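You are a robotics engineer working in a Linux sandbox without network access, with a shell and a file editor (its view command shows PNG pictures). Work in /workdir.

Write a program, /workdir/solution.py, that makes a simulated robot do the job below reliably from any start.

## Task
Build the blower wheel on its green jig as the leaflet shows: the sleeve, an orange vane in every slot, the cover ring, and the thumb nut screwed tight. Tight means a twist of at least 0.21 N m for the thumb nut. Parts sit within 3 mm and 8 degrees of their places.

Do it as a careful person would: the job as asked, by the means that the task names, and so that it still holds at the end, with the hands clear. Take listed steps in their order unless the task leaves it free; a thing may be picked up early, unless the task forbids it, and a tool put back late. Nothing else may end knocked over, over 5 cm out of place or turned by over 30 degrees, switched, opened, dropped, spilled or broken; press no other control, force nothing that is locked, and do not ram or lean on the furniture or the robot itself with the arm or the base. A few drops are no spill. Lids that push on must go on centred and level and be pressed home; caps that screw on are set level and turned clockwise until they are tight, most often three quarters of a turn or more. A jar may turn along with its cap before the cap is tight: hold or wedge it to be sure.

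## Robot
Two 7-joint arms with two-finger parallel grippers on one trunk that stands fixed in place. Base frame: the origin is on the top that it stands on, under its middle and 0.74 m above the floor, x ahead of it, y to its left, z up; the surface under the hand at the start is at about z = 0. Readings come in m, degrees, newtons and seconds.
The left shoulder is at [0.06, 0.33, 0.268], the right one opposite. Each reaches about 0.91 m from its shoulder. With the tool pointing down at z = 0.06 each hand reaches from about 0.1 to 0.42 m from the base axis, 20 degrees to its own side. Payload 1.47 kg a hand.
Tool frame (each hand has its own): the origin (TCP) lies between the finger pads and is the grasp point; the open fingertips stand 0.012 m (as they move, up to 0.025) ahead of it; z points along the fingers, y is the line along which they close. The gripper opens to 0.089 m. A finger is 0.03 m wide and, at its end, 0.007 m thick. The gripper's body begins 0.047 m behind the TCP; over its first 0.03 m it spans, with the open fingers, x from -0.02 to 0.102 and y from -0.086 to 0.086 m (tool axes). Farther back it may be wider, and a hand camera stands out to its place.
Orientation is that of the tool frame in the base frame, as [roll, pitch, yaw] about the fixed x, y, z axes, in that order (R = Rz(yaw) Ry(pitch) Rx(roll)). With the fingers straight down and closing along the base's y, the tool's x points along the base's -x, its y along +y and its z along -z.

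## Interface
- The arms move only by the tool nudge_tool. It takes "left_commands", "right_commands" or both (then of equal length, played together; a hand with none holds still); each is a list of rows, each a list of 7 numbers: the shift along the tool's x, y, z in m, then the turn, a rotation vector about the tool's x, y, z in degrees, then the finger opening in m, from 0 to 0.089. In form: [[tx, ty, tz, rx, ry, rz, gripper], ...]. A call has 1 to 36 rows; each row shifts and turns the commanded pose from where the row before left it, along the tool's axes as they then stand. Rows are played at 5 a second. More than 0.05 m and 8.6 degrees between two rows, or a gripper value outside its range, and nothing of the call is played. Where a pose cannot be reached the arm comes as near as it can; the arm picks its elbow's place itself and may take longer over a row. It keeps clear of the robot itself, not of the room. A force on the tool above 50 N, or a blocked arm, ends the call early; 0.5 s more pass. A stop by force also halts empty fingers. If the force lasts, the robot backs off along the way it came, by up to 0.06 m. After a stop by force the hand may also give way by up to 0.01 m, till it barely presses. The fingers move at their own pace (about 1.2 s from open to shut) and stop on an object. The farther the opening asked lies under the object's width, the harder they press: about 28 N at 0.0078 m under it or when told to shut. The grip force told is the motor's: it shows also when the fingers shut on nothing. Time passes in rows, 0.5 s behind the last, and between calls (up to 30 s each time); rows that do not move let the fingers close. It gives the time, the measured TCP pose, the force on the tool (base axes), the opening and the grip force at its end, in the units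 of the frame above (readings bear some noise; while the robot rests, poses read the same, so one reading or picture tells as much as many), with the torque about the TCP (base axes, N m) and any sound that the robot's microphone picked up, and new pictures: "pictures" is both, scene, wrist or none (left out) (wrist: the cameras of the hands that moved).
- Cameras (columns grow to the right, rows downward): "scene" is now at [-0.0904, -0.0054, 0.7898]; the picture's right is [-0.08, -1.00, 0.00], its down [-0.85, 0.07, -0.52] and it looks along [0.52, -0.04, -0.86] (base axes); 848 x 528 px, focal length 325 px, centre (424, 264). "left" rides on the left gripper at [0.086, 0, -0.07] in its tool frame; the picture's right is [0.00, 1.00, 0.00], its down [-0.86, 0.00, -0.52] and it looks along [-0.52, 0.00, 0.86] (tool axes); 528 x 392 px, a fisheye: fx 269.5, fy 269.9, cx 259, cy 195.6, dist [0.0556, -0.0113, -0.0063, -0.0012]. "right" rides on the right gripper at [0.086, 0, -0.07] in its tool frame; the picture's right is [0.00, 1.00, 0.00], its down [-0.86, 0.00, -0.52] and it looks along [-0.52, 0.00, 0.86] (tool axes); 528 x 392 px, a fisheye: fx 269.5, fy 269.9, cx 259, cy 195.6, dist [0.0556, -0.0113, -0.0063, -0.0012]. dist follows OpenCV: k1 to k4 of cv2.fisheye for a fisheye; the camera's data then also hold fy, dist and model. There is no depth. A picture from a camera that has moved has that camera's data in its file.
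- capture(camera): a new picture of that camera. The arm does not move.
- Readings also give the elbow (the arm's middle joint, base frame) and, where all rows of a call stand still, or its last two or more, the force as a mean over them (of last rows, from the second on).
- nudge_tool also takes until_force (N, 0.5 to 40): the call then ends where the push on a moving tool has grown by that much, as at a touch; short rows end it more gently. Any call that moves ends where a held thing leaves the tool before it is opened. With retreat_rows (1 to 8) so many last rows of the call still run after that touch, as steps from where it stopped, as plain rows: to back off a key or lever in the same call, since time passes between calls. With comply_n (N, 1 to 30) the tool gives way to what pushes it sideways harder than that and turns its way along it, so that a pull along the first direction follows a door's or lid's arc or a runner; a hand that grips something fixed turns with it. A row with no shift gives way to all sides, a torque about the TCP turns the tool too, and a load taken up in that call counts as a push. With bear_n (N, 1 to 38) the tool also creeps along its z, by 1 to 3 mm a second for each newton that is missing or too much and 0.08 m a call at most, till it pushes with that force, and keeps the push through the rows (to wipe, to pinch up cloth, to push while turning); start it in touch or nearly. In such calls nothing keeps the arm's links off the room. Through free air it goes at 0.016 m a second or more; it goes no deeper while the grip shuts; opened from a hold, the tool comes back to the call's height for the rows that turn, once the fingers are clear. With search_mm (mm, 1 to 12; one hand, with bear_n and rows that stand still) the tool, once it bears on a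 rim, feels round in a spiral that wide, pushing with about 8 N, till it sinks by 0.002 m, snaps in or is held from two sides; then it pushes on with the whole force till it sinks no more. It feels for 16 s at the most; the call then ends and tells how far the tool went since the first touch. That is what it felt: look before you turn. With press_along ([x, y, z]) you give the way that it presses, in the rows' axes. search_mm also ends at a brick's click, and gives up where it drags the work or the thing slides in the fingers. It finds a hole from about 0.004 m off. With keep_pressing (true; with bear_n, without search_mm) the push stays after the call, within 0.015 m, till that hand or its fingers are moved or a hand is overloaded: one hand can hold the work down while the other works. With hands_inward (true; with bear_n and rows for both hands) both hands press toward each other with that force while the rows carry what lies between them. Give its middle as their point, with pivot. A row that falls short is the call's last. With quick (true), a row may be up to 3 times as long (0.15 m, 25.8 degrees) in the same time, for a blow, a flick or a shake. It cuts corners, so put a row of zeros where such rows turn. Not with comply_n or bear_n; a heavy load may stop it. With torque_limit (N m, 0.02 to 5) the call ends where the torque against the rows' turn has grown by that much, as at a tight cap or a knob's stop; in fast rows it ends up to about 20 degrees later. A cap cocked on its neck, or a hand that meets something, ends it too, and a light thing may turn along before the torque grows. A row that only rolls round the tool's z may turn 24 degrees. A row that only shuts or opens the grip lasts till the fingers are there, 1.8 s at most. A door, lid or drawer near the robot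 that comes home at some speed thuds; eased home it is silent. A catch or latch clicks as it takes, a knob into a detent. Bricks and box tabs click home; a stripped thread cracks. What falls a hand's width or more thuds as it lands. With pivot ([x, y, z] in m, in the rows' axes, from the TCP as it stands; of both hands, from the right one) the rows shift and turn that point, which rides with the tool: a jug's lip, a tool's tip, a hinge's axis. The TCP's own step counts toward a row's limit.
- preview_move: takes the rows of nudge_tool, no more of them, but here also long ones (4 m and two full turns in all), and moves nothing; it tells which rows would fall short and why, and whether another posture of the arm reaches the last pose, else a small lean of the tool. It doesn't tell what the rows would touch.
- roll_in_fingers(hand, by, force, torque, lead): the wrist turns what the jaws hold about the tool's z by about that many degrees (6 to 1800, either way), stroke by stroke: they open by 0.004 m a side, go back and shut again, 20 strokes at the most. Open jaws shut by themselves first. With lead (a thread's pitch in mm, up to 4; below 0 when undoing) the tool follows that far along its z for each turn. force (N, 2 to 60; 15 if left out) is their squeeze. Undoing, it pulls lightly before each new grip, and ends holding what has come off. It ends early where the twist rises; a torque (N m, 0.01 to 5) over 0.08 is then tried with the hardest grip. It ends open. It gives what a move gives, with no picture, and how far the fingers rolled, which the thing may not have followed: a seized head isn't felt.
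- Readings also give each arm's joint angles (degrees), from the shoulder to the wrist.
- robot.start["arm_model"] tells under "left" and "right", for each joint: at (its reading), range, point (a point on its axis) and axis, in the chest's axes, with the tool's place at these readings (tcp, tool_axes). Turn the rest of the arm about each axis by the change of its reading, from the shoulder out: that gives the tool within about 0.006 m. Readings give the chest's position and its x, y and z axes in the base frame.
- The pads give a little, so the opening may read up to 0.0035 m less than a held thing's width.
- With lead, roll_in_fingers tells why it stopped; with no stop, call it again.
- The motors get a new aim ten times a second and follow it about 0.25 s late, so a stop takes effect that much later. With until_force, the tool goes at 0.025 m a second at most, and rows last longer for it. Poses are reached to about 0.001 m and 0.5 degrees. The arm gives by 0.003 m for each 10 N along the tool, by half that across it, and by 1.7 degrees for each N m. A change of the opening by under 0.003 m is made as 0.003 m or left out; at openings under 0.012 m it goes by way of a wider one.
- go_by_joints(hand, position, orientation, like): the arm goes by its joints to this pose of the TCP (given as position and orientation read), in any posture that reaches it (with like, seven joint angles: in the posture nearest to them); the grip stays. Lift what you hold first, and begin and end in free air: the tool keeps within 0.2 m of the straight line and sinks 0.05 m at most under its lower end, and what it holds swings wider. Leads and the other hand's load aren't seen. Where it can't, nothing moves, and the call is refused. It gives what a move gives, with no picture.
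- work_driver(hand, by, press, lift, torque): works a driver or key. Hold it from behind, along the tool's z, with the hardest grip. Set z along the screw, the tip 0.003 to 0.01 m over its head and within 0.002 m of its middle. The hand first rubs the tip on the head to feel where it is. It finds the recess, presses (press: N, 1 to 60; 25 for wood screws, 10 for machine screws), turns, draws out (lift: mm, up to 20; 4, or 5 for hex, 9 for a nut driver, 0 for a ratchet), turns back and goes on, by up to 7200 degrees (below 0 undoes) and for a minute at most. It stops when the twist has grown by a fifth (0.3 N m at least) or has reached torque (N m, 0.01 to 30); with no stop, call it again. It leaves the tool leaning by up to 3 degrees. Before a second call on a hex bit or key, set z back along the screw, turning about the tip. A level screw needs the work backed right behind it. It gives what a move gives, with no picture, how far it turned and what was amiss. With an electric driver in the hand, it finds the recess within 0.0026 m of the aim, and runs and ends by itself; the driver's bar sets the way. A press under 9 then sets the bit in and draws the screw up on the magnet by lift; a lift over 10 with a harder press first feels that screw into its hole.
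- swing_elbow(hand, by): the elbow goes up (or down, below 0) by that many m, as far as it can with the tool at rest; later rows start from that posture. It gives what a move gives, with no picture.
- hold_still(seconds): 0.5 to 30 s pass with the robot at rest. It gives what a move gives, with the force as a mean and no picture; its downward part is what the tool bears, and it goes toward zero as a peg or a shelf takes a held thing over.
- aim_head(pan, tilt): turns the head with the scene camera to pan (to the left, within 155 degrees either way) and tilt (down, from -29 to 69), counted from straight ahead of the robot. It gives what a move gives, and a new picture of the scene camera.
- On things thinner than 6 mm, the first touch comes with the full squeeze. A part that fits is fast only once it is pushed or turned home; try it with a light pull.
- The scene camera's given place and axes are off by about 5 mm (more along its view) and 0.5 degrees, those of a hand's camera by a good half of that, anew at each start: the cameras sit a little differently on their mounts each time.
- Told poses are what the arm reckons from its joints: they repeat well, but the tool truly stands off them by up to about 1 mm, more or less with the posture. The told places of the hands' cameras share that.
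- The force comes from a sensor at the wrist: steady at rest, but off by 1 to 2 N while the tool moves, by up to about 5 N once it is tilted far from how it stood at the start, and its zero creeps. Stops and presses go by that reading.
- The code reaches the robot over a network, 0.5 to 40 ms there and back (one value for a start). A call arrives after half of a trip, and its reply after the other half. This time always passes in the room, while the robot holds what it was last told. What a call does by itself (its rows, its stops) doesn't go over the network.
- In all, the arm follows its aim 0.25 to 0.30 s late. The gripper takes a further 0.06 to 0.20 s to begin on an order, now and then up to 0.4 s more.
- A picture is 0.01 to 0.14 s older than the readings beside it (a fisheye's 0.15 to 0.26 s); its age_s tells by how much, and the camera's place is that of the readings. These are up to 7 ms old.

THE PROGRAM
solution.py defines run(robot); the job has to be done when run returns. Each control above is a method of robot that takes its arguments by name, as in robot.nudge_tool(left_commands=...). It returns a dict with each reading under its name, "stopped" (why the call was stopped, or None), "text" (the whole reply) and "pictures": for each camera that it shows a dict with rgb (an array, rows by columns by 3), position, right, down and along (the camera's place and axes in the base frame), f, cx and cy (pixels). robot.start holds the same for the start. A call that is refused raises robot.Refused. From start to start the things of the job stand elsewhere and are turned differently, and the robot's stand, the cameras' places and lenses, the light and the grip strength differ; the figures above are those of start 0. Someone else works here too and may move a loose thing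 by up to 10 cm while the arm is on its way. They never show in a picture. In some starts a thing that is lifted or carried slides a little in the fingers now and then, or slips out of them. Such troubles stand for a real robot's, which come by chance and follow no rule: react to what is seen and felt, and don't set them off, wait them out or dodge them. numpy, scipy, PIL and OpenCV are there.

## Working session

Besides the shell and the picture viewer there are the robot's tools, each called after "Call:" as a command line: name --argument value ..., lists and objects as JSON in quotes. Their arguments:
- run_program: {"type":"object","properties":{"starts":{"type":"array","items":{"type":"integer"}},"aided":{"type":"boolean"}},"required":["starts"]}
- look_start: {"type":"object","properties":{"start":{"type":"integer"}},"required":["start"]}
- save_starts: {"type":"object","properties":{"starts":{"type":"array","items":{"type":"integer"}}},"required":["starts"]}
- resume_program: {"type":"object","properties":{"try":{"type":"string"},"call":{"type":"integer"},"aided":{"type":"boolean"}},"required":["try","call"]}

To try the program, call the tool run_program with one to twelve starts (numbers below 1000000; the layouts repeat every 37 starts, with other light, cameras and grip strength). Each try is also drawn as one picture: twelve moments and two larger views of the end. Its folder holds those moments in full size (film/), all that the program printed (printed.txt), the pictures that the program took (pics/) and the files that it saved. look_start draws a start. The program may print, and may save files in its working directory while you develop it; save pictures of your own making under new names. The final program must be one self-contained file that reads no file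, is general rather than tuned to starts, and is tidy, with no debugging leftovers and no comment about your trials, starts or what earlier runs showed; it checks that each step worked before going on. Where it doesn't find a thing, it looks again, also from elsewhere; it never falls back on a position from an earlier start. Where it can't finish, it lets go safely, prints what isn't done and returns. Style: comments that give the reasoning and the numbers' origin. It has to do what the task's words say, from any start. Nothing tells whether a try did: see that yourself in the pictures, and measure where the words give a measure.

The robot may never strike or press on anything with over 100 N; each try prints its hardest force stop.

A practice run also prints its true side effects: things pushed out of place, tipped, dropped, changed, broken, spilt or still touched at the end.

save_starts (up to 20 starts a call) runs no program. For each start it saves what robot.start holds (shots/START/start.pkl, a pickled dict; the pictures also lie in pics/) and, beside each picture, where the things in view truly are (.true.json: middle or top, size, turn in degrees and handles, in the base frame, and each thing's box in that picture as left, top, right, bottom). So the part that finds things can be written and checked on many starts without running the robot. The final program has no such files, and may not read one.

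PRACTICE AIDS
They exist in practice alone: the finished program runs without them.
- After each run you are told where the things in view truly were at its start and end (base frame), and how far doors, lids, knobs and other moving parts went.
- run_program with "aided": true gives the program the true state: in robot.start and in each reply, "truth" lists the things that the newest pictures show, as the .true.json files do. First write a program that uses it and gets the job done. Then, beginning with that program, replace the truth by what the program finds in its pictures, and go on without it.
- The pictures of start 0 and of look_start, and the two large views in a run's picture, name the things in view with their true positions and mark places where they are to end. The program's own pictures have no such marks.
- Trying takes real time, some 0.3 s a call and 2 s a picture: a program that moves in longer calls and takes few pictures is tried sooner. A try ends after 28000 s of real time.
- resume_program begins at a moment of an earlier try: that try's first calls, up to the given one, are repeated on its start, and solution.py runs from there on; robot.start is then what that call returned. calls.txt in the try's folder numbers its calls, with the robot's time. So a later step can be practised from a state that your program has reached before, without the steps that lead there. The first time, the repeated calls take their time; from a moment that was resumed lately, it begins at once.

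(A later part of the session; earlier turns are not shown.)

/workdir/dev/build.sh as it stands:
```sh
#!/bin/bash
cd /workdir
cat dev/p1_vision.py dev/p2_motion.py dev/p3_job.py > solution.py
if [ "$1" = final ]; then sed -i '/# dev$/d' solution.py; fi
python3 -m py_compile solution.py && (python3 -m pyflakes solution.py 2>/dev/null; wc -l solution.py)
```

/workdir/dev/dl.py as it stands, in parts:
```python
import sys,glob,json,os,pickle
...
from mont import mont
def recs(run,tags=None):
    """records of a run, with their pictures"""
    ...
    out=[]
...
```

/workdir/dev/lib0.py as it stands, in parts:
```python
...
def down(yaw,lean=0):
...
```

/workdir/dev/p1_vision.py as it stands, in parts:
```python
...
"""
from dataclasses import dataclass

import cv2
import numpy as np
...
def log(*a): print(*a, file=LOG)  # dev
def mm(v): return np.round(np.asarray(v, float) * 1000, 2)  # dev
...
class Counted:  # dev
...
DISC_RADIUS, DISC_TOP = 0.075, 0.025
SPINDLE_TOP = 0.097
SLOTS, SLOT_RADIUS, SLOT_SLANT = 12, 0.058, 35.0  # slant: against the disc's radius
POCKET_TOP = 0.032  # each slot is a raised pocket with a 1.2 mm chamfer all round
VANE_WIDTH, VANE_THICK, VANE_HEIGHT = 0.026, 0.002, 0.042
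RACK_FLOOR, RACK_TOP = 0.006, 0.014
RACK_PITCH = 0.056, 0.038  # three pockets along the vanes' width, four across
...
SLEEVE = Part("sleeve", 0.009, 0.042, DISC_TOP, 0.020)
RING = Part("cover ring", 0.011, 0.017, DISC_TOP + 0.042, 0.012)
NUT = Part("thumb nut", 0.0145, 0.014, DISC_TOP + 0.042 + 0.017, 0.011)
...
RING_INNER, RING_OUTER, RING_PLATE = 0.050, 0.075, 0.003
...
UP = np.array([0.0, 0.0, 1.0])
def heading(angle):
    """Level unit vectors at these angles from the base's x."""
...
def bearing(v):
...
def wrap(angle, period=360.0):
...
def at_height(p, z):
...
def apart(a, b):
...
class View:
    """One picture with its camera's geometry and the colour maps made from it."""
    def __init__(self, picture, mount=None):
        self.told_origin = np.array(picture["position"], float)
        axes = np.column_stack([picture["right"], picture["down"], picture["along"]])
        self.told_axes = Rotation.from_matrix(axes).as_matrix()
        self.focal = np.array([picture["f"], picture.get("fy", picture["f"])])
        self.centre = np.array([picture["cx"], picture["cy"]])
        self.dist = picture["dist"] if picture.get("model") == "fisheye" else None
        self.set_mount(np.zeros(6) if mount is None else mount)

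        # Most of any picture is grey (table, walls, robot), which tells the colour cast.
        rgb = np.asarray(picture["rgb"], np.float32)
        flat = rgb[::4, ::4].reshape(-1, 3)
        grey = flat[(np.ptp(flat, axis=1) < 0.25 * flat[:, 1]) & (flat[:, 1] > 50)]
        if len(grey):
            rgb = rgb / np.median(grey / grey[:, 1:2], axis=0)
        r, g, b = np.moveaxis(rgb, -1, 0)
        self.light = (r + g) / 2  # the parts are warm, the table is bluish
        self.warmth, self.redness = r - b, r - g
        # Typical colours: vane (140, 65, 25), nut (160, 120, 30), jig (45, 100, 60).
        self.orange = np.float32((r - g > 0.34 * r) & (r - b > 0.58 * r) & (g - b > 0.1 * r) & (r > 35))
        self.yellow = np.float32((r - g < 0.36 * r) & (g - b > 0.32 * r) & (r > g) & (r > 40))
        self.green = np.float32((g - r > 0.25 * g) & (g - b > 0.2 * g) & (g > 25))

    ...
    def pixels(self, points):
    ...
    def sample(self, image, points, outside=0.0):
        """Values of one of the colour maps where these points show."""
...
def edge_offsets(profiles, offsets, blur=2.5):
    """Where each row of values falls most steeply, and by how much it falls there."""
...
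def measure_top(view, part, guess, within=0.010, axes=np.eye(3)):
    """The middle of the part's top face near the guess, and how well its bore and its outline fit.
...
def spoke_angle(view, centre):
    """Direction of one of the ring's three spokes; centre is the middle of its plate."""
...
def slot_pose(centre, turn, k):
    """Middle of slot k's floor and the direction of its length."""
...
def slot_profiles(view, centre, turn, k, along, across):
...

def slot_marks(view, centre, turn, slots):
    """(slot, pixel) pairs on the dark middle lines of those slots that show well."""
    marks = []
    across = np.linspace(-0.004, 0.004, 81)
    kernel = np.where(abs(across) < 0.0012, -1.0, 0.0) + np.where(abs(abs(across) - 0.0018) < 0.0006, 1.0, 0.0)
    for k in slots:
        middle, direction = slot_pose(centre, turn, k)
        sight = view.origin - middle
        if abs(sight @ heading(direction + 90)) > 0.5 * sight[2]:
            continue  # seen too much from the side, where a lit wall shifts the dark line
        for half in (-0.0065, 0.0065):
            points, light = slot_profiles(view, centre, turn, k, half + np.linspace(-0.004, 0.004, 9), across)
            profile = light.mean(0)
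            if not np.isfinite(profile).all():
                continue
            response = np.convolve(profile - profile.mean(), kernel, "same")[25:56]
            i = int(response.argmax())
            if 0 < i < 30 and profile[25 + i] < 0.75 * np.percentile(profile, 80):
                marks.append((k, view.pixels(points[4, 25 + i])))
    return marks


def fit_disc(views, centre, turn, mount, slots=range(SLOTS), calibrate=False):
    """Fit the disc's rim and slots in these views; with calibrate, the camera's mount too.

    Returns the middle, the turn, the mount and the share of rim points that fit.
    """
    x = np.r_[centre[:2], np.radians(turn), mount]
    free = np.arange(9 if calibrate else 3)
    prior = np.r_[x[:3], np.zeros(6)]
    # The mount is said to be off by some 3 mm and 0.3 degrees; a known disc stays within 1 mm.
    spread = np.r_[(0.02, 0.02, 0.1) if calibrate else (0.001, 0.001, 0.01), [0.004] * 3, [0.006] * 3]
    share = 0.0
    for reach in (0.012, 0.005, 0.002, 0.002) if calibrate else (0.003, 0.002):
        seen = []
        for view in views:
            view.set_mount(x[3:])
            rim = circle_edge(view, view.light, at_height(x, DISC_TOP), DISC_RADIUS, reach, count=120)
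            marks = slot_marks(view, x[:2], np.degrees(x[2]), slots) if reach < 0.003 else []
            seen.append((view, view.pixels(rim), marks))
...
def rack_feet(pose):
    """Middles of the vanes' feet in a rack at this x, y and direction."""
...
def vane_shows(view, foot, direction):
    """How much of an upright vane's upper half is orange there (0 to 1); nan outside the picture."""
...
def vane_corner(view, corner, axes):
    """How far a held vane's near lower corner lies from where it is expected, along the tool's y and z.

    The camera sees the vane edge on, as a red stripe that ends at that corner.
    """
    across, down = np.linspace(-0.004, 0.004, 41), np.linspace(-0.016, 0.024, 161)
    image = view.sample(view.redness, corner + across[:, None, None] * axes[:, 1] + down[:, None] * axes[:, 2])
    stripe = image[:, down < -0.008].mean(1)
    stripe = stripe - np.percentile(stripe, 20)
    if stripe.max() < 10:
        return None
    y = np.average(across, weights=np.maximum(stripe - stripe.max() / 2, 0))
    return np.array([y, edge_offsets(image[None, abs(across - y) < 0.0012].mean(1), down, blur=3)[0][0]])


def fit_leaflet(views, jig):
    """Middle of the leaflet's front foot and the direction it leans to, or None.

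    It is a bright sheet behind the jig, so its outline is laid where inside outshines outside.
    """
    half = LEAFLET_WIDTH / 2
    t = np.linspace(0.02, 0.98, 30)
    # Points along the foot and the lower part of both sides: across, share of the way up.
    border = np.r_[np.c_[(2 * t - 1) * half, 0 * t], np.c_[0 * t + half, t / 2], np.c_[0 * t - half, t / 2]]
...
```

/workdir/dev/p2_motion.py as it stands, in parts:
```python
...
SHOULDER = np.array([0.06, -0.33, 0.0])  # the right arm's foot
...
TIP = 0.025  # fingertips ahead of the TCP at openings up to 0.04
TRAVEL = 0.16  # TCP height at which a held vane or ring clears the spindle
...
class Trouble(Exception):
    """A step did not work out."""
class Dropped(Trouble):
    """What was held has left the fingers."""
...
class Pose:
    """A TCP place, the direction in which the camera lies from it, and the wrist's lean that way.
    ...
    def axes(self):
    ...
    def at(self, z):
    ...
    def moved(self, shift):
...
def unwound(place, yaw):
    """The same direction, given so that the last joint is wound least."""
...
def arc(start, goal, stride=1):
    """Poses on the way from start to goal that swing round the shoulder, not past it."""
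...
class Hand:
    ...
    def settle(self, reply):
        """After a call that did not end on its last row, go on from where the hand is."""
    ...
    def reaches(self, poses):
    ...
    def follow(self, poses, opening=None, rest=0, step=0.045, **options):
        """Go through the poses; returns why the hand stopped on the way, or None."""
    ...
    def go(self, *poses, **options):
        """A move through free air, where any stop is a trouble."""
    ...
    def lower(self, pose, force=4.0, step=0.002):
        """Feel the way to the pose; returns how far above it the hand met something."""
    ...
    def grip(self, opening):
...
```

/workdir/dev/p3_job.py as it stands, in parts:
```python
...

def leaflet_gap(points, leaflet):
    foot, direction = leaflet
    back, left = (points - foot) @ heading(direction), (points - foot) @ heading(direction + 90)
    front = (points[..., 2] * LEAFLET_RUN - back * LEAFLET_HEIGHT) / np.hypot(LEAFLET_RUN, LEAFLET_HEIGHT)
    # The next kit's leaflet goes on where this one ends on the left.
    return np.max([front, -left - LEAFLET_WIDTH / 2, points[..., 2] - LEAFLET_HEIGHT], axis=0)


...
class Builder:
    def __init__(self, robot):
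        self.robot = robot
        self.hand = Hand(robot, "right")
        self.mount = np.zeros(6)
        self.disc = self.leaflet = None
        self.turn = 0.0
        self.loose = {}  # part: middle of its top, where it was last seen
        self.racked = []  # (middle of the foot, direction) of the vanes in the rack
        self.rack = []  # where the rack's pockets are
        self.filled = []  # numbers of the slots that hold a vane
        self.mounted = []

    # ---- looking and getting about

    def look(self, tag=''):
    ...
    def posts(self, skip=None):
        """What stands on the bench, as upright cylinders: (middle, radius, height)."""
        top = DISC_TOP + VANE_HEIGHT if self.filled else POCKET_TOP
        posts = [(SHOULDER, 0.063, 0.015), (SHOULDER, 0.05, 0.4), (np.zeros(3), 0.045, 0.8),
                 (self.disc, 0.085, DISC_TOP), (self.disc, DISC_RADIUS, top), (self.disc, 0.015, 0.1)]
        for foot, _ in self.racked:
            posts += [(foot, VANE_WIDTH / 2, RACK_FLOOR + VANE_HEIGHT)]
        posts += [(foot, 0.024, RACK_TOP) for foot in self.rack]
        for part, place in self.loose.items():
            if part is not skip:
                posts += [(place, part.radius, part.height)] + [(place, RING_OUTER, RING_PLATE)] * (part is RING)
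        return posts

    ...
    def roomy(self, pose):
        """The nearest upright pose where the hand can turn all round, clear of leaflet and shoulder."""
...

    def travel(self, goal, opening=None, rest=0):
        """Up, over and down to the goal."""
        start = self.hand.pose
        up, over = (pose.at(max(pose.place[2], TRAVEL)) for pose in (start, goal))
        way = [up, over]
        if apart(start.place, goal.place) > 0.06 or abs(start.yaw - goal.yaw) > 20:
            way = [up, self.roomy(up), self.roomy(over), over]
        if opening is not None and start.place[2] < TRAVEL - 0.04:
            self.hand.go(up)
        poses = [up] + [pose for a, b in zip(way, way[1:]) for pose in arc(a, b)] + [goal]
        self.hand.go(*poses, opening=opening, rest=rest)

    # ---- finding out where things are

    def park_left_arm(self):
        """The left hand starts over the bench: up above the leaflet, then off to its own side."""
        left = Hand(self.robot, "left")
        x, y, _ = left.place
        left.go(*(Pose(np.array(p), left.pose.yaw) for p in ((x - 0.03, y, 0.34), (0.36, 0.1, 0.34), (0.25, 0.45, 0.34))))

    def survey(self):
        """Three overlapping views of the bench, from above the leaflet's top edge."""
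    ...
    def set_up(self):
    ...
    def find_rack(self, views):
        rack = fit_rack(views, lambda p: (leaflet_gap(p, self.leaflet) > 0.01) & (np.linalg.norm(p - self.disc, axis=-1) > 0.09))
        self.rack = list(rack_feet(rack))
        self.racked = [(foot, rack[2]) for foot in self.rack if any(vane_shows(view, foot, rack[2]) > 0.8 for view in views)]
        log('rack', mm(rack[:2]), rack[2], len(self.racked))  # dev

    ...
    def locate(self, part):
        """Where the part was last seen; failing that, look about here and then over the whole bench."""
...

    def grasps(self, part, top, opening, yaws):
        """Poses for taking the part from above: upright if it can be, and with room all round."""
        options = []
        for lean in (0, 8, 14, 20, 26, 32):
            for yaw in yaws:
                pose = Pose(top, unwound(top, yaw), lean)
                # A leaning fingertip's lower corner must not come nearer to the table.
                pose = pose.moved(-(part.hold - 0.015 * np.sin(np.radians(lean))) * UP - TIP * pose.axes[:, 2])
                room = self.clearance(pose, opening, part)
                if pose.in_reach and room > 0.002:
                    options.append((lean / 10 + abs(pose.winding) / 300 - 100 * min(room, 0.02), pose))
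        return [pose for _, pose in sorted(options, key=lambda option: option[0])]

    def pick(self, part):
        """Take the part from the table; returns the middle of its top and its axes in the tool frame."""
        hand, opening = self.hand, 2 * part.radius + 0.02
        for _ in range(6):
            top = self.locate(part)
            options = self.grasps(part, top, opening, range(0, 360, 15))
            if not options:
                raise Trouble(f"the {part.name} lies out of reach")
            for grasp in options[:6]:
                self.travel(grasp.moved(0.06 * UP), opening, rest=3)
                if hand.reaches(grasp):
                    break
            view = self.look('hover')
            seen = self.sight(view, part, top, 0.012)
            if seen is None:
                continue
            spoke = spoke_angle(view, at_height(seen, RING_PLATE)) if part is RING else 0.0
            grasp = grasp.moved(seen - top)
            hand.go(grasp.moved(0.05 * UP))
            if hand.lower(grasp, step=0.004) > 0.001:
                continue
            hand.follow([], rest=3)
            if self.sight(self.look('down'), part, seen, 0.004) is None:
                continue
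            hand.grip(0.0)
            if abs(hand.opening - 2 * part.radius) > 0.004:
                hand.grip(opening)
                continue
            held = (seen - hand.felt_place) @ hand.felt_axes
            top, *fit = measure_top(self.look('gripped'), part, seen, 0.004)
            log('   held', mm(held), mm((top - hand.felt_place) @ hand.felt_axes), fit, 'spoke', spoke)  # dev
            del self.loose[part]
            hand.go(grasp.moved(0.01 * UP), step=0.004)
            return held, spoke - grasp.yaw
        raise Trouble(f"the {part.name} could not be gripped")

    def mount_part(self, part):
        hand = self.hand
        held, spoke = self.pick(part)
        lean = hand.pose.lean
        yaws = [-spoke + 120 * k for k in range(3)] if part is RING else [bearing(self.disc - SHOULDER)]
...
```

```bash
cd /workdir; python3 - <<'E'
import pickle,collections,re
res=pickle.load(open('runs/015_start9/res.pkl','rb'))
why=collections.Counter()
for az in (-60,10,55,90):
  for r in (0.092,0.12,0.15):
    line=f'az{az:4d} r{r:.3f} '
    for rel in (-60,-30,0,30,60):
      line+=f' |{rel:3d} '
      for lean in (8,14,20,26,32):
        k=(az,r,rel,lean)
        if k+(0.10,) not in res: line+='.'; continue
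        a,b=res[k+(0.10,)][0],res[k+(0.16,)][0]
        line+='B' if a and b else 'l' if a else 'h' if b else 'x'
        for z in (0.10,0.16):
            if not res[k+(z,)][0]: why[z,re.sub(r'[\d.]+','#',res[k+(z,)][1])[:110]]+=1
    print(line)
for k,v in why.most_common(8): print(v,k)
print([ (k,round(v[4],3)) for k,v in res.items() if k[0]==10 and k[2]==0 and k[4]==0.1])
E
```

```text
az -60 r0.092  |-60 ..xxx |-30 ..lBB |  0 ..BBB | 30 ..xxx | 60 ..xxx
az -60 r0.120  |-60 .xBBB |-30 .BBBB |  0 .BBBB | 30 .BBBB | 60 .xxxx
az -60 r0.150  |-60 xBBBB |-30 BBBBB |  0 BBBBB | 30 BBBBB | 60 BBBBB
az  10 r0.092  |-60 ..xxx |-30 ..xxx |  0 ..BBB | 30 ..xxx | 60 ..xxx
az  10 r0.120  |-60 .xxxx |-30 .BBBB |  0 .BBBB | 30 .BBBB | 60 .xxxx
az  10 r0.150  |-60 xBBBB |-30 BBBBB |  0 BBBBB | 30 BBBBB | 60 BBBBB
az  55 r0.092  |-60 ..xxx |-30 ..xxx |  0 ..BBB | 30 ..lBB | 60 ..xxx
az  55 r0.120  |-60 .xxxx |-30 .BBBB |  0 .BBBB | 30 .BBBB | 60 .xBBB
az  55 r0.150  |-60 xBBBB |-30 BBBBB |  0 BBBBB | 30 BBBBB | 60 xBBBB
az  90 r0.092  |-60 ..xxx |-30 ..xxx |  0 ..BBB | 30 ..xxx | 60 ..xxx
az  90 r0.120  |-60 .xBBB |-30 .BBBB |  0 .BBBB | 30 .BBBB | 60 .xxBB
az  90 r0.150  |-60 xBBBB |-30 BBBBB |  0 BBBBB | 30 BBBBx | 60 xBBBB
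32 (0.16, "right hand would fall short: row #, # (row #: the arm would meet the robot's body; short by # m and # degrees;")
29 (0.1, "right hand would fall short: row #, #, # (row #: the arm would meet the robot's body; short by # m and # degre")
26 (0.1, "right hand would fall short: row #, # (row #: the arm would meet the robot's body; short by # m and # degrees;")
25 (0.16, "right hand would fall short: row #, #, # (row #: the arm would meet the robot's body; short by # m and # degre")
10 (0.16, "right hand would fall short: row # (row #: the arm would meet the robot's body; short by # m and # degrees; an")
9 (0.1, "right hand would fall short: row # (row #: the arm would meet the robot's body; short by # m and # degrees; an")
3 (0.1, "right hand would fall short: row #, #, #, # (row #: the arm would meet the robot's body; short by # m and # de")
3 (0.1, 'right hand would fall short: row # (row #: joint #, # at its end (# is at the shoulder); short by # m and # de')
[((10, 0.092, 0, 20, 0.1), 0.191), ((10, 0.092, 0, 26, 0.1), 0.219), ((10, 0.092, 0, 32, 0.1), 0.246), ((10, 0.12, 0, 14, 0.1), 0.19), ((10, 0.12, 0, 20, 0.1), 0.219), ((10, 0.12, 0, 26, 0.1), 0.247), ((10, 0.12, 0, 32, 0.1), 0.274), ((10, 0.15, 0, 8, 0.1), 0.19), ((10, 0.15, 0, 14, 0.1), 0.22), ((10, 0.15, 0, 20, 0.1), 0.249), ((10, 0.15, 0, 26, 0.1), 0.277), ((10, 0.15, 0, 32, 0.1), 0.304)]
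```

```bash
cd /workdir; python3 - <<'E'
p=open('dev/p1_vision.py').read()
p=p.replace('''        self.warmth, self.redness = r - b, r - g
''','''        self.warmth, self.redness = r - b, r - g
        self.tint = (r - g) / (r + 15)  # redness that shadows hardly change: 0.4 on a vane, 0.05 on the disc
''')
a=p.index('def slot_marks('); b=p.index('def fit_disc(')
p=p[:a]+'''def slot_marks(view, centre, turn, slots):
    """(slot, pixel) pairs on the dark middle lines of those slots that show well."""
    marks = []
    across = np.linspace(-0.005, 0.005, 101)
    offsets = across[25:-25]
    kernel = np.where(abs(offsets) < 0.0012, -1.0, 0.0) + np.where(abs(abs(offsets) - 0.0018) < 0.0006, 1.0, 0.0)
    for k in slots:
        middle, direction = slot_pose(centre, turn, k)
        sight = view.origin - middle
        if abs(sight @ heading(direction + 90)) > 0.5 * sight[2]:
            continue  # seen too much from the side, where a lit wall shifts the dark line
        for half in (-0.007, 0.007):
            points, light = slot_profiles(view, centre, turn, k, half + np.linspace(-0.004, 0.004, 9), across)
            profile = light.mean(0)
            if not np.isfinite(profile).all() or view.sample(view.tint, points).mean(0).max() > 0.22:
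                continue  # outside the picture, or behind a vane
            i = int(np.convolve(profile, kernel - kernel.mean(), "valid").argmax())
            if 0 < i < len(offsets) - 1 and profile[25 + i] < 0.8 * np.percentile(profile, 80):
                marks.append((k, view.pixels(points[4, 25 + i])))
    return marks


'''+p[b:]
p=p.replace("(0.001, 0.001, 0.01)","(0.001, 0.001, 0.04)")
p=p.replace("a known disc stays within 1 mm.","a known disc stays\n    # within 1 mm, but has 2 degrees of play on its jig.")
a=p.index('    image = view.sample(view.redness, corner'); b=p.index('def fit_leaflet(')
p=p[:a]+'''    image = view.sample(view.tint, corner + across[:, None, None] * axes[:, 1] + down[:, None] * axes[:, 2])
    stripe = image[:, down < -0.009].mean(1)
    stripe = stripe - np.percentile(stripe, 20)
    if stripe.max() < 0.1:
        return None
    y = np.average(across, weights=np.maximum(stripe - stripe.max() / 2, 0))
    return np.array([y, edge_offsets(image[None, abs(across - y) < 0.0012].mean(1), down, blur=4)[0][0]])


'''+p[b:]
open('dev/p1_vision.py','w').write(p)
E
./dev/build.sh; cat > /tmp/a.py <<'E'
import sys; sys.path.insert(0,'/workdir/dev')
from dl import *
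for s in (3,5,6,7,8,9,10,12,13):
    out=[]
    L=[l for l in open(f'/workdir/runs/013_start{s}/log.txt') if 'corner' in l]
    for d,l in zip(recs(f'013_start{s}','vover'),L):
        held=np.array([float(x) for x in l.split('[')[-1].split(']')[0].split()])/1000
        v=View(d['pic'],d['mount']); ax=d['axes']
        c=vane_corner(v,d['place']+ax@held+0.013*heading(bearing(ax[:,0])),ax)
        out.append('%4.1f,%4.1f'%tuple(c*1000) if c is not None else 'None')
    print(s,' | '.join(out))
E
python3 /tmp/a.py
```

```text
944 solution.py
3  0.3, 2.0 |  0.4,-0.2 |  0.4,-1.0 |  0.2, 1.1 |  0.1,-0.1 |  0.2, 1.6 | -0.1, 1.6 |  0.3,-0.5 |  0.3,-0.1 |  0.1, 0.5 | -0.2, 1.1 |  0.2, 0.7
5 -0.2, 0.8 | -0.3,-0.6 | -0.0, 0.1 | -0.1, 0.1 |  0.1, 0.1 |  0.2,-0.4 |  0.1,-0.4 |  0.1,-1.4 |  0.3,-0.8 |  0.2, 0.6 | -0.3, 0.8 |  0.2, 0.6
6  0.0, 1.6 |  0.2, 0.8 |  0.5, 1.2 | -0.2, 1.3 |  0.3, 1.9 | -0.1, 1.7 | -0.0, 0.1 |  0.1,-0.3 | -0.1, 0.4 |  0.2,-0.3 |  0.0, 0.5 |  0.1, 1.5
7 -0.2, 0.7 |  0.0,-0.1 |  0.1,-1.9 | -0.1,-1.5 | -0.2,-0.9 | -0.2,-0.2 | -0.1,-1.8 | -0.1, 0.5 |  0.2,-1.7 |  0.1,-1.4 | -0.2,-1.5 | -0.2,-0.9
8  0.4, 0.7 |  0.1,-0.3 |  0.3, 2.8 |  0.1, 0.4 |  0.5,-1.1 |  0.3, 1.0 |  0.1, 1.0 |  0.3,-0.0 |  0.4,-0.2 |  0.7, 0.1 |  0.6,-0.3 |  0.3, 0.2
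9  0.1, 0.6 |  0.2,-0.7 |  0.2,-0.4 |  0.1,-0.3 | -0.2,-0.0 | -0.2, 0.3 | -0.4, 1.2 |  0.3,-0.5 |  0.2,-0.2 |  0.3,-0.5 | -0.3,-0.7 | -0.1,-1.3
10  0.0, 0.8 |  0.4, 0.2 |  0.4, 1.5 |  0.6, 1.5 |  0.3, 1.0 | -0.3, 1.6 |  0.5, 2.4 |  0.6, 1.2 |  0.3, 1.4 |  0.2, 0.2 |  0.4,-0.2 |  0.5, 1.4
12 -0.1, 0.8 | -0.6, 0.3 |  0.3,-0.9 | -0.1, 1.7 | -0.2, 0.2 | -0.6, 1.2 | -0.6, 1.0 | -0.3,-1.5 | -0.1,-0.5 | -0.3, 0.2 | -0.2, 1.8 | -0.2, 1.6
13 -0.1, 1.2 | -0.1, 0.1 | -0.1, 0.0 | -0.5, 0.1 | -0.2, 0.4 | -0.5, 1.0 |  0.1, 0.6 | -0.6,-0.4 | -0.3,-0.6 | -0.4,-0.2 | -0.4,-0.2 | -0.2, 1.1
```

```bash
cd /workdir; cp dev/p3_job.py dev/p3_job_v1.py; python3 - <<'E'
p=open('dev/p3_job.py').read()
p=p.replace('''        self.mounted = []
''','''        self.mounted = []
        self.taken_at = None  # the grasp at which the held thing stood
''')
p=p.replace("top = DISC_TOP + VANE_HEIGHT if self.filled else POCKET_TOP","top = RING.seat + RING_PLATE if self.filled else POCKET_TOP")
a=p.index('    def travel('); b=p.index('    # ---- finding out')
p=p[:a]+'''    def way(self, start, goal, stride=1):
        """Poses that lead up, over and down to the goal."""
        up, over = lifted(start), lifted(goal)
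        stops = [up, over]
        if apart(start.place, goal.place) > 0.06 or abs(start.yaw - goal.yaw) > 20:
            stops = [up, self.roomy(up), self.roomy(over), over]
        return [up] + [pose for a, b in zip(stops, stops[1:]) for pose in arc(a, b, stride)] + [goal]

    def travel(self, goal, opening=None, rest=0):
        if opening is not None and self.hand.place[2] < 0.11:
            self.hand.go(lifted(self.hand.pose))  # the fingers spread only once they are clear
        self.hand.go(*self.way(self.hand.pose, goal), opening=opening, rest=rest)

    def can_visit(self, *goals):
        stops = [self.hand.pose, *goals]
        return self.hand.reaches([pose for a, b in zip(stops, stops[1:]) for pose in self.way(a, b, stride=4)])

'''+p[b:]
p=p.replace('''def leaflet_gap(points, leaflet):''','''def lifted(pose):
    """The pose raised to travel height; less beside the shoulder, where the wrist would meet the upper arm."""
    return pose.at(max(pose.place[2], np.interp(apart(pose.place, SHOULDER), (0.11, 0.15), (0.115, TRAVEL))))


def leaflet_gap(points, leaflet):''')
a=p.index('    def pick(self, part):')
p=p[:a]+'''    def pick(self, part):
        """Take the part from the table; returns the middle of its top in the tool frame and a spoke's angle to the hand."""
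        hand, opening = self.hand, 2 * part.radius + 0.02
        for _ in range(6):
            top = self.locate(part)
            grasp = next((pose for pose in self.grasps(part, top, opening)[:60]
                          if self.can_visit(pose, self.roomy(pose))), None)
            if grasp is None:
                raise Trouble(f"the {part.name} lies out of reach")
            self.travel(grasp.moved(0.06 * UP), opening, rest=3)
            view = self.look('hover')
            seen = self.sight(view, part, top, 0.012)
            if seen is None:
                continue
            spoke = spoke_angle(view, at_height(seen, RING_PLATE)) if part is RING else 0.0
            grasp = grasp.moved(seen - top)
            hand.go(grasp.moved(0.05 * UP))
            if hand.lower(grasp, step=0.004) > 0.001:
                continue
            hand.follow([], rest=3)
            if self.sight(self.look('down'), part, seen, 0.004) is None:
                continue
            hand.grip(0.0)
            if abs(hand.opening - 2 * part.radius) > 0.004:
                hand.grip(opening)
                continue
            del self.loose[part]
            self.taken_at = grasp
            held = (seen - hand.felt_place) @ hand.felt_axes
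            hand.go(grasp.moved(0.01 * UP), step=0.004)
            return held, spoke - grasp.yaw
        raise Trouble(f"the {part.name} could not be gripped")

    def sink(self, seat, force, slack, search):
        """Lower what is held to its seat, feeling round for the hole if it is caught; returns the way left."""
        hand = self.hand
        left = hand.lower(seat.moved(-0.005 * UP), force, step=0.001) - 0.005
        log('   left', mm(left))  # dev
        if left > slack:
            hand.follow([], rest=2, bear_n=6, search_mm=search, press_along=[float(v) for v in -UP @ hand.axes])
            left = hand.felt_place[2] - seat.place[2]
            log('   searched', mm((hand.felt_place - seat.place) @ seat.axes))  # dev
        return left

    def release(self, play):
        self.hand.grip(self.hand.opening + play)
        self.taken_at = None

    def mount_part(self, part):
        """Put the part on the spindle; returns the height of its top."""
        hand = self.hand
        held, spoke = self.pick(part)
        outward = bearing(self.disc - SHOULDER)
        # The leaflet shows one of the ring's spokes pointing ahead.
        yaw = outward + (wrap(-spoke - outward, 120) if part is RING else 0)
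        pose = Pose(self.disc, yaw, hand.pose.lean)
        pose = Pose(at_height(self.disc, SPINDLE_TOP + part.height) - pose.axes @ (held * [1, 0, 1]), yaw, pose.lean)
        seat = pose.moved((part.seat - SPINDLE_TOP) * UP)
        for _ in range(3):
            self.travel(pose.moved(0.004 * UP), rest=3)
            view = self.look('over')
            expected = hand.felt_place + hand.felt_axes @ held
            top, *fit = measure_top(view, part, expected)
            log('   shift', part.name, mm((top - expected) @ hand.felt_axes), fit, hand.opening)  # dev
            # The nut stops on its thread, some 7.5 mm short of its seat.
            slack = 0.010 if part is NUT else 0.003
            left = self.sink(seat, 4, slack, 3)
            if left < slack + 0.002:
                self.release(0.012)
                self.mounted.append(part)
                return part.seat + part.height + left
        raise Trouble(f"the {part.name} does not go down the spindle")

    def tighten(self, top):
        hand = self.hand
        grasp = Pose(at_height(self.disc, top - 0.010 + TIP), bearing(self.disc - SHOULDER))
        self.travel(grasp.moved(0.02 * UP), 2 * NUT.radius + 0.016)
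        hand.lower(grasp)
        for _ in range(5):
            reply = self.robot.roll_in_fingers(hand="right", by=1800, force=15, torque=0.32, lead=1.25)
            hand.settle(reply)
            log('   rolled', reply['stopped'], reply.get('fingers rolled'), 'left', mm(hand.felt_place[2] - grasp.place[2] + top - NUT.seat - NUT.height), hand.pose.yaw, reply['right_joint angles'][6])  # dev
            if reply["stopped"]:
                break
        log(reply['text'])  # dev

    # ---- vanes

    def plan_vane(self, k):
        """The vane to take for slot k, with the poses for taking it and for setting it."""
        middle, direction = slot_pose(self.disc, self.turn, k)
        options = []
        for index, (foot, facing) in enumerate(self.racked):
            for lean, a, b in product((0, 8, 14, 20, 26), (0, 180), (0, 180)):
                poses = [Pose(p, unwound(p, yaw), lean) for p, yaw in ((foot, facing + a), (middle, direction + b))]
                poses = [p.moved((VANE_HEIGHT - VANE_HOLD) * UP - TIP * p.axes[:, 2]) for p in poses]
                if all(p.in_reach for p in poses):
                    cost = lean / 10 + sum(abs(p.winding) for p in poses) / 200 + 8 * apart(foot, SHOULDER)
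                    options.append((cost, index, *poses))
        for _, index, grasp, seat in sorted(options, key=lambda option: option[0])[:40]:
            if self.can_visit(grasp, seat):
                return index, grasp, seat
        raise Trouble("no vane can be brought to its slot")

    def set_vane(self, k):
        hand = self.hand
        index, grasp, seat = self.plan_vane(k)
        foot, _ = self.racked.pop(index)
        self.travel(grasp.moved(0.025 * UP), 0.024)
        hand.lower(grasp, step=0.004)
        hand.grip(0.0)
        if hand.opening < VANE_THICK / 2:
            raise Dropped("the fingers shut on nothing")
        self.taken_at = grasp
        held = (foot - hand.felt_place) @ hand.felt_axes * [1, 0, 1]
        corner = held + VANE_WIDTH / 2 * heading(grasp.yaw) @ grasp.axes
        hand.go(grasp.moved(0.012 * UP), step=0.004)
        for _ in range(4):
            # From this height the slot's near half shows in front of the vane.
            self.travel(seat.moved(0.028 * UP), rest=3)
            view = self.look('vover')
            shift = vane_corner(view, hand.felt_place + hand.felt_axes @ corner, hand.felt_axes)
            if shift is None:
                raise Dropped("the vane is not in the fingers")
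            centre, turn, _, share = fit_disc([view], self.disc, self.turn, self.mount, [k])
            middle, direction = slot_pose(centre, turn, k)
            aim = Pose(middle, seat.yaw + wrap(direction - seat.yaw, 180), seat.lean)
            aim = aim.moved(-aim.axes @ (held + [0, shift[0], 0]))
            log('   corner', shift, mm(held), 'slot', mm((aim.place - seat.place) @ aim.axes), 'turn', round(turn, 2), mm(centre - self.disc), round(share, 2), len(slot_marks(view, centre, turn, [k])))  # dev
            hand.go(aim.moved(0.010 * UP), step=0.005)
            log('   VANE', k, 'lean', seat.lean)  # dev
            left = self.sink(aim, 10, 0.002, 1)
            hand.follow([], rest=2)
            sunk = vane_corner(self.look('vseat'), hand.felt_place + hand.felt_axes @ corner, hand.felt_axes)
            log('   sunk', sunk, mm((hand.felt_place - aim.place) @ aim.axes))  # dev
            # In the slot its foot is hidden; beside the pocket it would go just as deep, but show.
            if left < 0.002 and sunk is not None and sunk[1] - shift[1] < -0.003:
                self.release(0.0105)
                self.filled.append(k)
                hand.go(hand.pose.moved(0.03 * UP), step=0.01)
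                return
            hand.go(hand.pose.moved(0.012 * UP), step=0.004)
        raise Trouble("a vane does not go into its slot")

    def take_stock(self):
        log('NOTE take stock')  # dev
        self.taken_at = None
        views = self.survey()
        self.racked = [(foot, self.facing) for foot in self.rack if any(vane_shows(view, foot, self.facing) > 0.8 for view in views)]
        log('NOTE racked', len(self.racked), 'filled', len(self.filled))  # dev

    def repeat(self, step, *args):
        for _ in range(3):
            try:
                return step(*args)
            except Dropped as trouble:
                log('NOTE', trouble, args)  # dev
                self.take_stock()
        raise Trouble("dropped again and again")


def run(robot):
    robot = Counted(robot)  # dev
    builder = Builder(robot)
    try:
        builder.set_up()
        builder.repeat(builder.mount_part, SLEEVE)
        for k in range(SLOTS):
            builder.repeat(builder.set_vane, (k - 3) % SLOTS)
        builder.repeat(builder.mount_part, RING)
        builder.tighten(builder.repeat(builder.mount_part, NUT))
    except Trouble as trouble:
        print(trouble); log('TROUBLE', trouble)
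        builder.hand.follow([builder.hand.pose.at(0.2)])
        builder.survey()
    builder.hand.follow([builder.hand.pose.at(0.2)])
    builder.look('end')
'''
p=p.replace("def grasps(self, part, top, opening, yaws):","def grasps(self, part, top, opening):").replace("for yaw in yaws:\n                pose = Pose(top","for yaw in range(0, 360, 15):\n                pose = Pose(top")
p=p.replace("        self.rack = list(rack_feet(rack))\n","        self.rack, self.facing = list(rack_feet(rack)), rack[2]\n")
open('dev/p3_job.py','w').write(p)
p=open('dev/p1_vision.py').read()
p=p.replace("from dataclasses import dataclass\n","from dataclasses import dataclass\nfrom itertools import product\n")
p=p.replace("RACK_FLOOR, RACK_TOP","VANE_HOLD = 0.0145  # how far the fingertips reach down past a vane's top\nRACK_FLOOR, RACK_TOP",1)
open('dev/p1_vision.py','w').write(p)
E
./dev/build.sh
cat > dev/rep.py <<'E'
import sys,glob,re
# short report of the logs of one run
n=lambda s:[float(x) for x in re.findall(r'-?\d+\.?\d*(?:e-?\d+)?',s)]
for f in sorted(glob.glob(f'/workdir/runs/{sys.argv[1]}_start*/log.txt'),key=lambda f:int(f.split('start')[1].split('/')[0])):
    L=open(f).read().split('\n'); out=[]; pv=0; vane=False
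    for l in L:
        t=l.split()
        if not t: continue
        if t[0]=='corner':
            y,z=n(l)[:2]
            if abs(y)>0.001 or abs(z)>0.0029: out.append(f'c({y*1000:.1f},{z*1000:.1f})')
        elif t[0]=='VANE': vane=True
        elif t[0]=='searched':
            z=n(l)[2]; out[-1]+='s' if abs(z)<1 else f's{-z:.0f}'
        elif t[0]=='sunk':
            d=None if t[1]=='None' else (n(l)[1]-z if 0 else n(l)[1])
            if d is None or d>-0.004: out.append(f'<sunk {d}>')
        elif t[0]=='shift':
            g=n(l); vane=False
            if max(map(abs,g[:2]))>1.2 or g[3]<0.6: out.append(f'[h{g[0]:.1f},{g[1]:.1f} fit{g[3]:.1f}]')
        elif t[0]=='left': out.append(('v' if abs(float(t[1]))<1 else f'v{float(t[1]):.0f}') if vane else f'L{float(t[1]):.1f}')
        elif t[0]=='rolled':
            if t[1]!='None': out.append('R'+('!' if 'torque asked' in l else l[10:60])+l.split('left')[-1].split()[0])
        elif t[0]=='preview:': pv+=1
        elif t[0] in('TROUBLE','NOTE'): out.append('<'+l.strip().replace('NOTE ','')[:70]+'>')
        elif t[0]=='sight' and (n(l)[-2]<=0.4 or sum(n(l)[-2:])<=0.75): out.append('<lost '+t[1]+'>')
    print(f.split('/')[-2].split('start')[1]+':',' '.join(out),f'pv{pv}' if pv else '')
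E
```

```text
1004 solution.py
```

Call:
run_program --starts '[7,8,9,11]' --aided true

```text
start 7: the program ran to its end; ended at 347 s after 209 calls; force stops 0; side effects: none; picture: runs/016_start7/film.png
truly, at the start (base frame, m): orange vane middle [0.184, -0.213, 0.027], turned 0.0 degrees; orange vane middle [0.184, -0.251, 0.027], turned 0.0 degrees; orange vane middle [0.184, -0.289, 0.027], turned 0.0 degrees; orange vane middle [0.184, -0.327, 0.027], turned 0.0 degrees; orange vane middle [0.24, -0.213, 0.027], turned 0.0 degrees; orange vane middle [0.24, -0.251, 0.027], turned 0.0 degrees; orange vane middle [0.24, -0.289, 0.027], turned 0.0 degrees; orange vane middle [0.24, -0.327, 0.027], turned 0.0 degrees; orange vane middle [0.296, -0.213, 0.027], turned 0.0 degrees; orange vane middle [0.296, -0.251, 0.027], turned 0.0 degrees; orange vane middle [0.296, -0.289, 0.027], turned 0.0 degrees; orange vane middle [0.296, -0.327, 0.027], turned 0.0 degrees; spacer sleeve middle [0.112, -0.189, 0.021], turned 175.0 degrees; cover ring middle [0.29, 0.129, 0.009], turned 47.0 degrees; thumb nut middle [0.289, -0.394, 0.007], turned -160.0 degrees; leaflet middle [0.517, -0.081, 0.133], turned -90.0 degrees
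truly, at the end (base frame, m): orange vane middle [0.184, -0.213, 0.027], turned 0.0 degrees; orange vane middle [0.196, -0.024, 0.046], turned 155.0 degrees; orange vane middle [0.184, -0.289, 0.027], turned 0.0 degrees; orange vane middle [0.184, -0.327, 0.027], turned 0.0 degrees; orange vane middle [0.282, -0.075, 0.046], turned 35.0 degrees; orange vane middle [0.275, -0.104, 0.046], turned 5.0 degrees; orange vane middle [0.253, -0.125, 0.046], turned -25.0 degrees; orange vane middle [0.224, -0.132, 0.046], turned 125.0 degrees; orange vane middle [0.296, -0.213, 0.027], turned 0.0 degrees; orange vane middle [0.225, -0.017, 0.046], turned 125.0 degrees; orange vane middle [0.254, -0.025, 0.046], turned 95.0 degrees; orange vane middle [0.275, -0.046, 0.046], turned 65.0 degrees; spacer sleeve middle [0.225, -0.074, 0.046], turned 170.0 degrees; cover ring middle [0.29, 0.129, 0.009], turned 47.0 degrees; thumb nut middle [0.289, -0.394, 0.007], turned -160.0 degrees; hanger spine middle [0.335, -0.5, 0.015], turned 0.0 degrees
a vane does not go into its slot

start 8: the program ran to its end; ended at 189 s after 100 calls; force stops 0; side effects: none; picture: runs/016_start8/film.png
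truly, at the start (base frame, m): orange vane middle [0.234, -0.363, 0.027], turned 0.0 degrees; orange vane middle [0.234, -0.401, 0.027], turned 0.0 degrees; orange vane middle [0.234, -0.439, 0.027], turned 0.0 degrees; orange vane middle [0.234, -0.477, 0.027], turned 0.0 degrees; orange vane middle [0.29, -0.363, 0.027], turned 0.0 degrees; orange vane middle [0.29, -0.401, 0.027], turned 0.0 degrees; orange vane middle [0.29, -0.439, 0.027], turned 0.0 degrees; orange vane middle [0.29, -0.477, 0.027], turned 0.0 degrees; orange vane middle [0.346, -0.363, 0.027], turned 0.0 degrees; orange vane middle [0.346, -0.401, 0.027], turned 0.0 degrees; orange vane middle [0.346, -0.439, 0.027], turned 0.0 degrees; orange vane middle [0.346, -0.477, 0.027], turned 0.0 degrees; spacer sleeve middle [0.43, -0.243, 0.021], turned 110.0 degrees; cover ring middle [0.257, -0.025, 0.009], turned -163.0 degrees; thumb nut middle [0.118, -0.258, 0.007], turned 40.0 degrees; small black dome nut middle [0.455, 0.14, 0.012], turned -82.0 degrees
truly, at the end (base frame, m): orange vane middle [0.234, -0.363, 0.027], turned 0.0 degrees; orange vane middle [0.275, -0.282, 0.046], turned -55.0 degrees; orange vane middle [0.372, -0.337, 0.004], turned 46.0 degrees; orange vane middle [0.234, -0.477, 0.027], turned 0.0 degrees; orange vane middle [0.29, -0.363, 0.027], turned 0.0 degrees; orange vane middle [0.29, -0.401, 0.027], turned 0.0 degrees; orange vane middle [0.29, -0.439, 0.027], turned 0.0 degrees; orange vane middle [0.29, -0.477, 0.027], turned 0.0 degrees; orange vane middle [0.346, -0.363, 0.027], turned 0.0 degrees; orange vane middle [0.346, -0.401, 0.027], turned 0.0 degrees; orange vane middle [0.346, -0.439, 0.027], turned 0.0 degrees; orange vane middle [0.346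, -0.477, 0.027], turned 0.0 degrees; spacer sleeve middle [0.275, -0.225, 0.046], turned 59.0 degrees; cover ring middle [0.257, -0.025, 0.009], turned -163.0 degrees; thumb nut middle [0.118, -0.258, 0.007], turned 40.0 degrees; small black gland body middle [0.388, 0.165, 0.015], turned -102.0 degrees
a vane does not go into its slot

start 9: the program ran to its end; ended at 445 s after 243 calls; force stops 0; side effects: none; picture: runs/016_start9/film.png
truly, at the start (base frame, m): orange vane middle [0.184, -0.313, 0.027], turned 0.0 degrees; orange vane middle [0.184, -0.351, 0.027], turned 0.0 degrees; orange vane middle [0.184, -0.389, 0.027], turned 0.0 degrees; orange vane middle [0.184, -0.427, 0.027], turned 0.0 degrees; orange vane middle [0.24, -0.313, 0.027], turned 0.0 degrees; orange vane middle [0.24, -0.351, 0.027], turned 0.0 degrees; orange vane middle [0.24, -0.389, 0.027], turned 0.0 degrees; orange vane middle [0.24, -0.427, 0.027], turned 0.0 degrees; orange vane middle [0.296, -0.313, 0.027], turned 0.0 degrees; orange vane middle [0.296, -0.351, 0.027], turned 0.0 degrees; orange vane middle [0.296, -0.389, 0.027], turned 0.0 degrees; orange vane middle [0.296, -0.427, 0.027], turned 0.0 degrees; spacer sleeve middle [0.381, -0.421, 0.021], turned 21.0 degrees; cover ring middle [0.281, 0.044, 0.009], turned -137.0 degrees; thumb nut middle [0.114, -0.222, 0.007], turned -53.0 degrees; leaflet middle [0.523, -0.168, 0.133], turned -89.0 degrees
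truly, at the end (base frame, m): orange vane middle [0.168, -0.174, 0.046], turned 35.0 degrees; orange vane middle [0.175, -0.203, 0.046], turned 65.0 degrees; orange vane middle [0.196, -0.225, 0.046], turned 95.0 degrees; orange vane middle [0.175, -0.145, 0.046], turned 4.0 degrees; orange vane middle [0.225, -0.233, 0.046], turned -56.0 degrees; orange vane middle [0.254, -0.225, 0.046], turned -26.0 degrees; orange vane middle [0.275, -0.204, 0.046], turned 5.0 degrees; orange vane middle [0.284, -0.175, 0.046], turned 35.0 degrees; orange vane middle [0.276, -0.147, 0.046], turned 65.0 degrees; orange vane middle [0.255, -0.125, 0.046], turned 94.0 degrees; orange vane middle [0.226, -0.117, 0.046], turned 125.0 degrees; orange vane middle [0.197, -0.124, 0.046], turned -26.0 degrees; spacer sleeve middle [0.225, -0.175, 0.046], turned 78.0 degrees; cover ring middle [0.226, -0.175, 0.076], turned 150.0 degrees; thumb nut middle [0.114, -0.222, 0.007], turned -53.0 degrees; hanger spine middle [0.335, -0.6, 0.015], turned 0.0 degrees
the thumb nut lies out of reach

start 11: the program ran to its end; ended at 139 s after 75 calls; force stops 0; side effects: none; picture: runs/016_start11/film.png
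truly, at the start (base frame, m): orange vane middle [0.234, -0.313, 0.027], turned 0.0 degrees; orange vane middle [0.234, -0.351, 0.027], turned 0.0 degrees; orange vane middle [0.234, -0.389, 0.027], turned 0.0 degrees; orange vane middle [0.234, -0.427, 0.027], turned 0.0 degrees; orange vane middle [0.29, -0.313, 0.027], turned 0.0 degrees; orange vane middle [0.29, -0.351, 0.027], turned 0.0 degrees; orange vane middle [0.29, -0.389, 0.027], turned 0.0 degrees; orange vane middle [0.29, -0.427, 0.027], turned 0.0 degrees; orange vane middle [0.346, -0.313, 0.027], turned 0.0 degrees; orange vane middle [0.346, -0.351, 0.027], turned 0.0 degrees; orange vane middle [0.346, -0.389, 0.027], turned 0.0 degrees; orange vane middle [0.346, -0.427, 0.027], turned 0.0 degrees; spacer sleeve middle [0.422, -0.23, 0.021], turned 78.0 degrees; cover ring middle [0.312, 0.036, 0.009], turned 83.0 degrees; thumb nut middle [0.421, -0.13, 0.007], turned -155.0 degrees; leaflet middle [0.569, -0.175, 0.133], turned -90.0 degrees
truly, at the end (base frame, m): orange vane middle [0.234, -0.313, 0.027], turned 0.0 degrees; orange vane middle [0.234, -0.351, 0.027], turned 0.0 degrees; orange vane middle [0.274, -0.233, 0.046], turned -55.0 degrees; orange vane middle [0.234, -0.427, 0.027], turned 0.0 degrees; orange vane middle [0.29, -0.313, 0.027], turned 0.0 degrees; orange vane middle [0.29, -0.351, 0.027], turned 0.0 degrees; orange vane middle [0.29, -0.389, 0.027], turned 0.0 degrees; orange vane middle [0.29, -0.427, 0.027], turned 0.0 degrees; orange vane middle [0.346, -0.313, 0.027], turned 0.0 degrees; orange vane middle [0.346, -0.351, 0.027], turned 0.0 degrees; orange vane middle [0.346, -0.389, 0.027], turned 0.0 degrees; orange vane middle [0.346, -0.427, 0.027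], turned 0.0 degrees; spacer sleeve middle [0.275, -0.175, 0.046], turned 58.0 degrees; cover ring middle [0.312, 0.036, 0.009], turned 83.0 degrees; thumb nut middle [0.421, -0.13, 0.007], turned -155.0 degrees; small black gland body middle [0.388, 0.215, 0.015], turned -102.0 degrees
a vane does not go into its slot
```

```bash
cd /workdir; python3 dev/rep.py 016
```

```text
7: L54.2s v v v <sunk 0.0188> v v <sunk 0.0189> v <sunk 0.0207> v <sunk 0.0197> v v v v <sunk 0.0175> v v <sunk 0.0176> v <sunk 0.0187> v6s <sunk 0.0194> v6s <sunk 0.0176> <TROUBLE a vane does not go into its slot> 
8: L0.2 v <sunk 0.017> v6s v6s <sunk 0.0183> v <sunk 0.0168> v6s <sunk 0.0189> v6s <sunk 0.018> <TROUBLE a vane does not go into its slot> 
9: L-0.0 v v <sunk 0.0185> v v <sunk 0.0187> v v v v6s v v v v6s v6s v6s L0.1 <TROUBLE the thumb nut lies out of reach> pv2
11: L0.2 v <sunk 0.0179> v <sunk 0.0176> v <sunk 0.0178> v <sunk 0.0171> <TROUBLE a vane does not go into its slot> 
```

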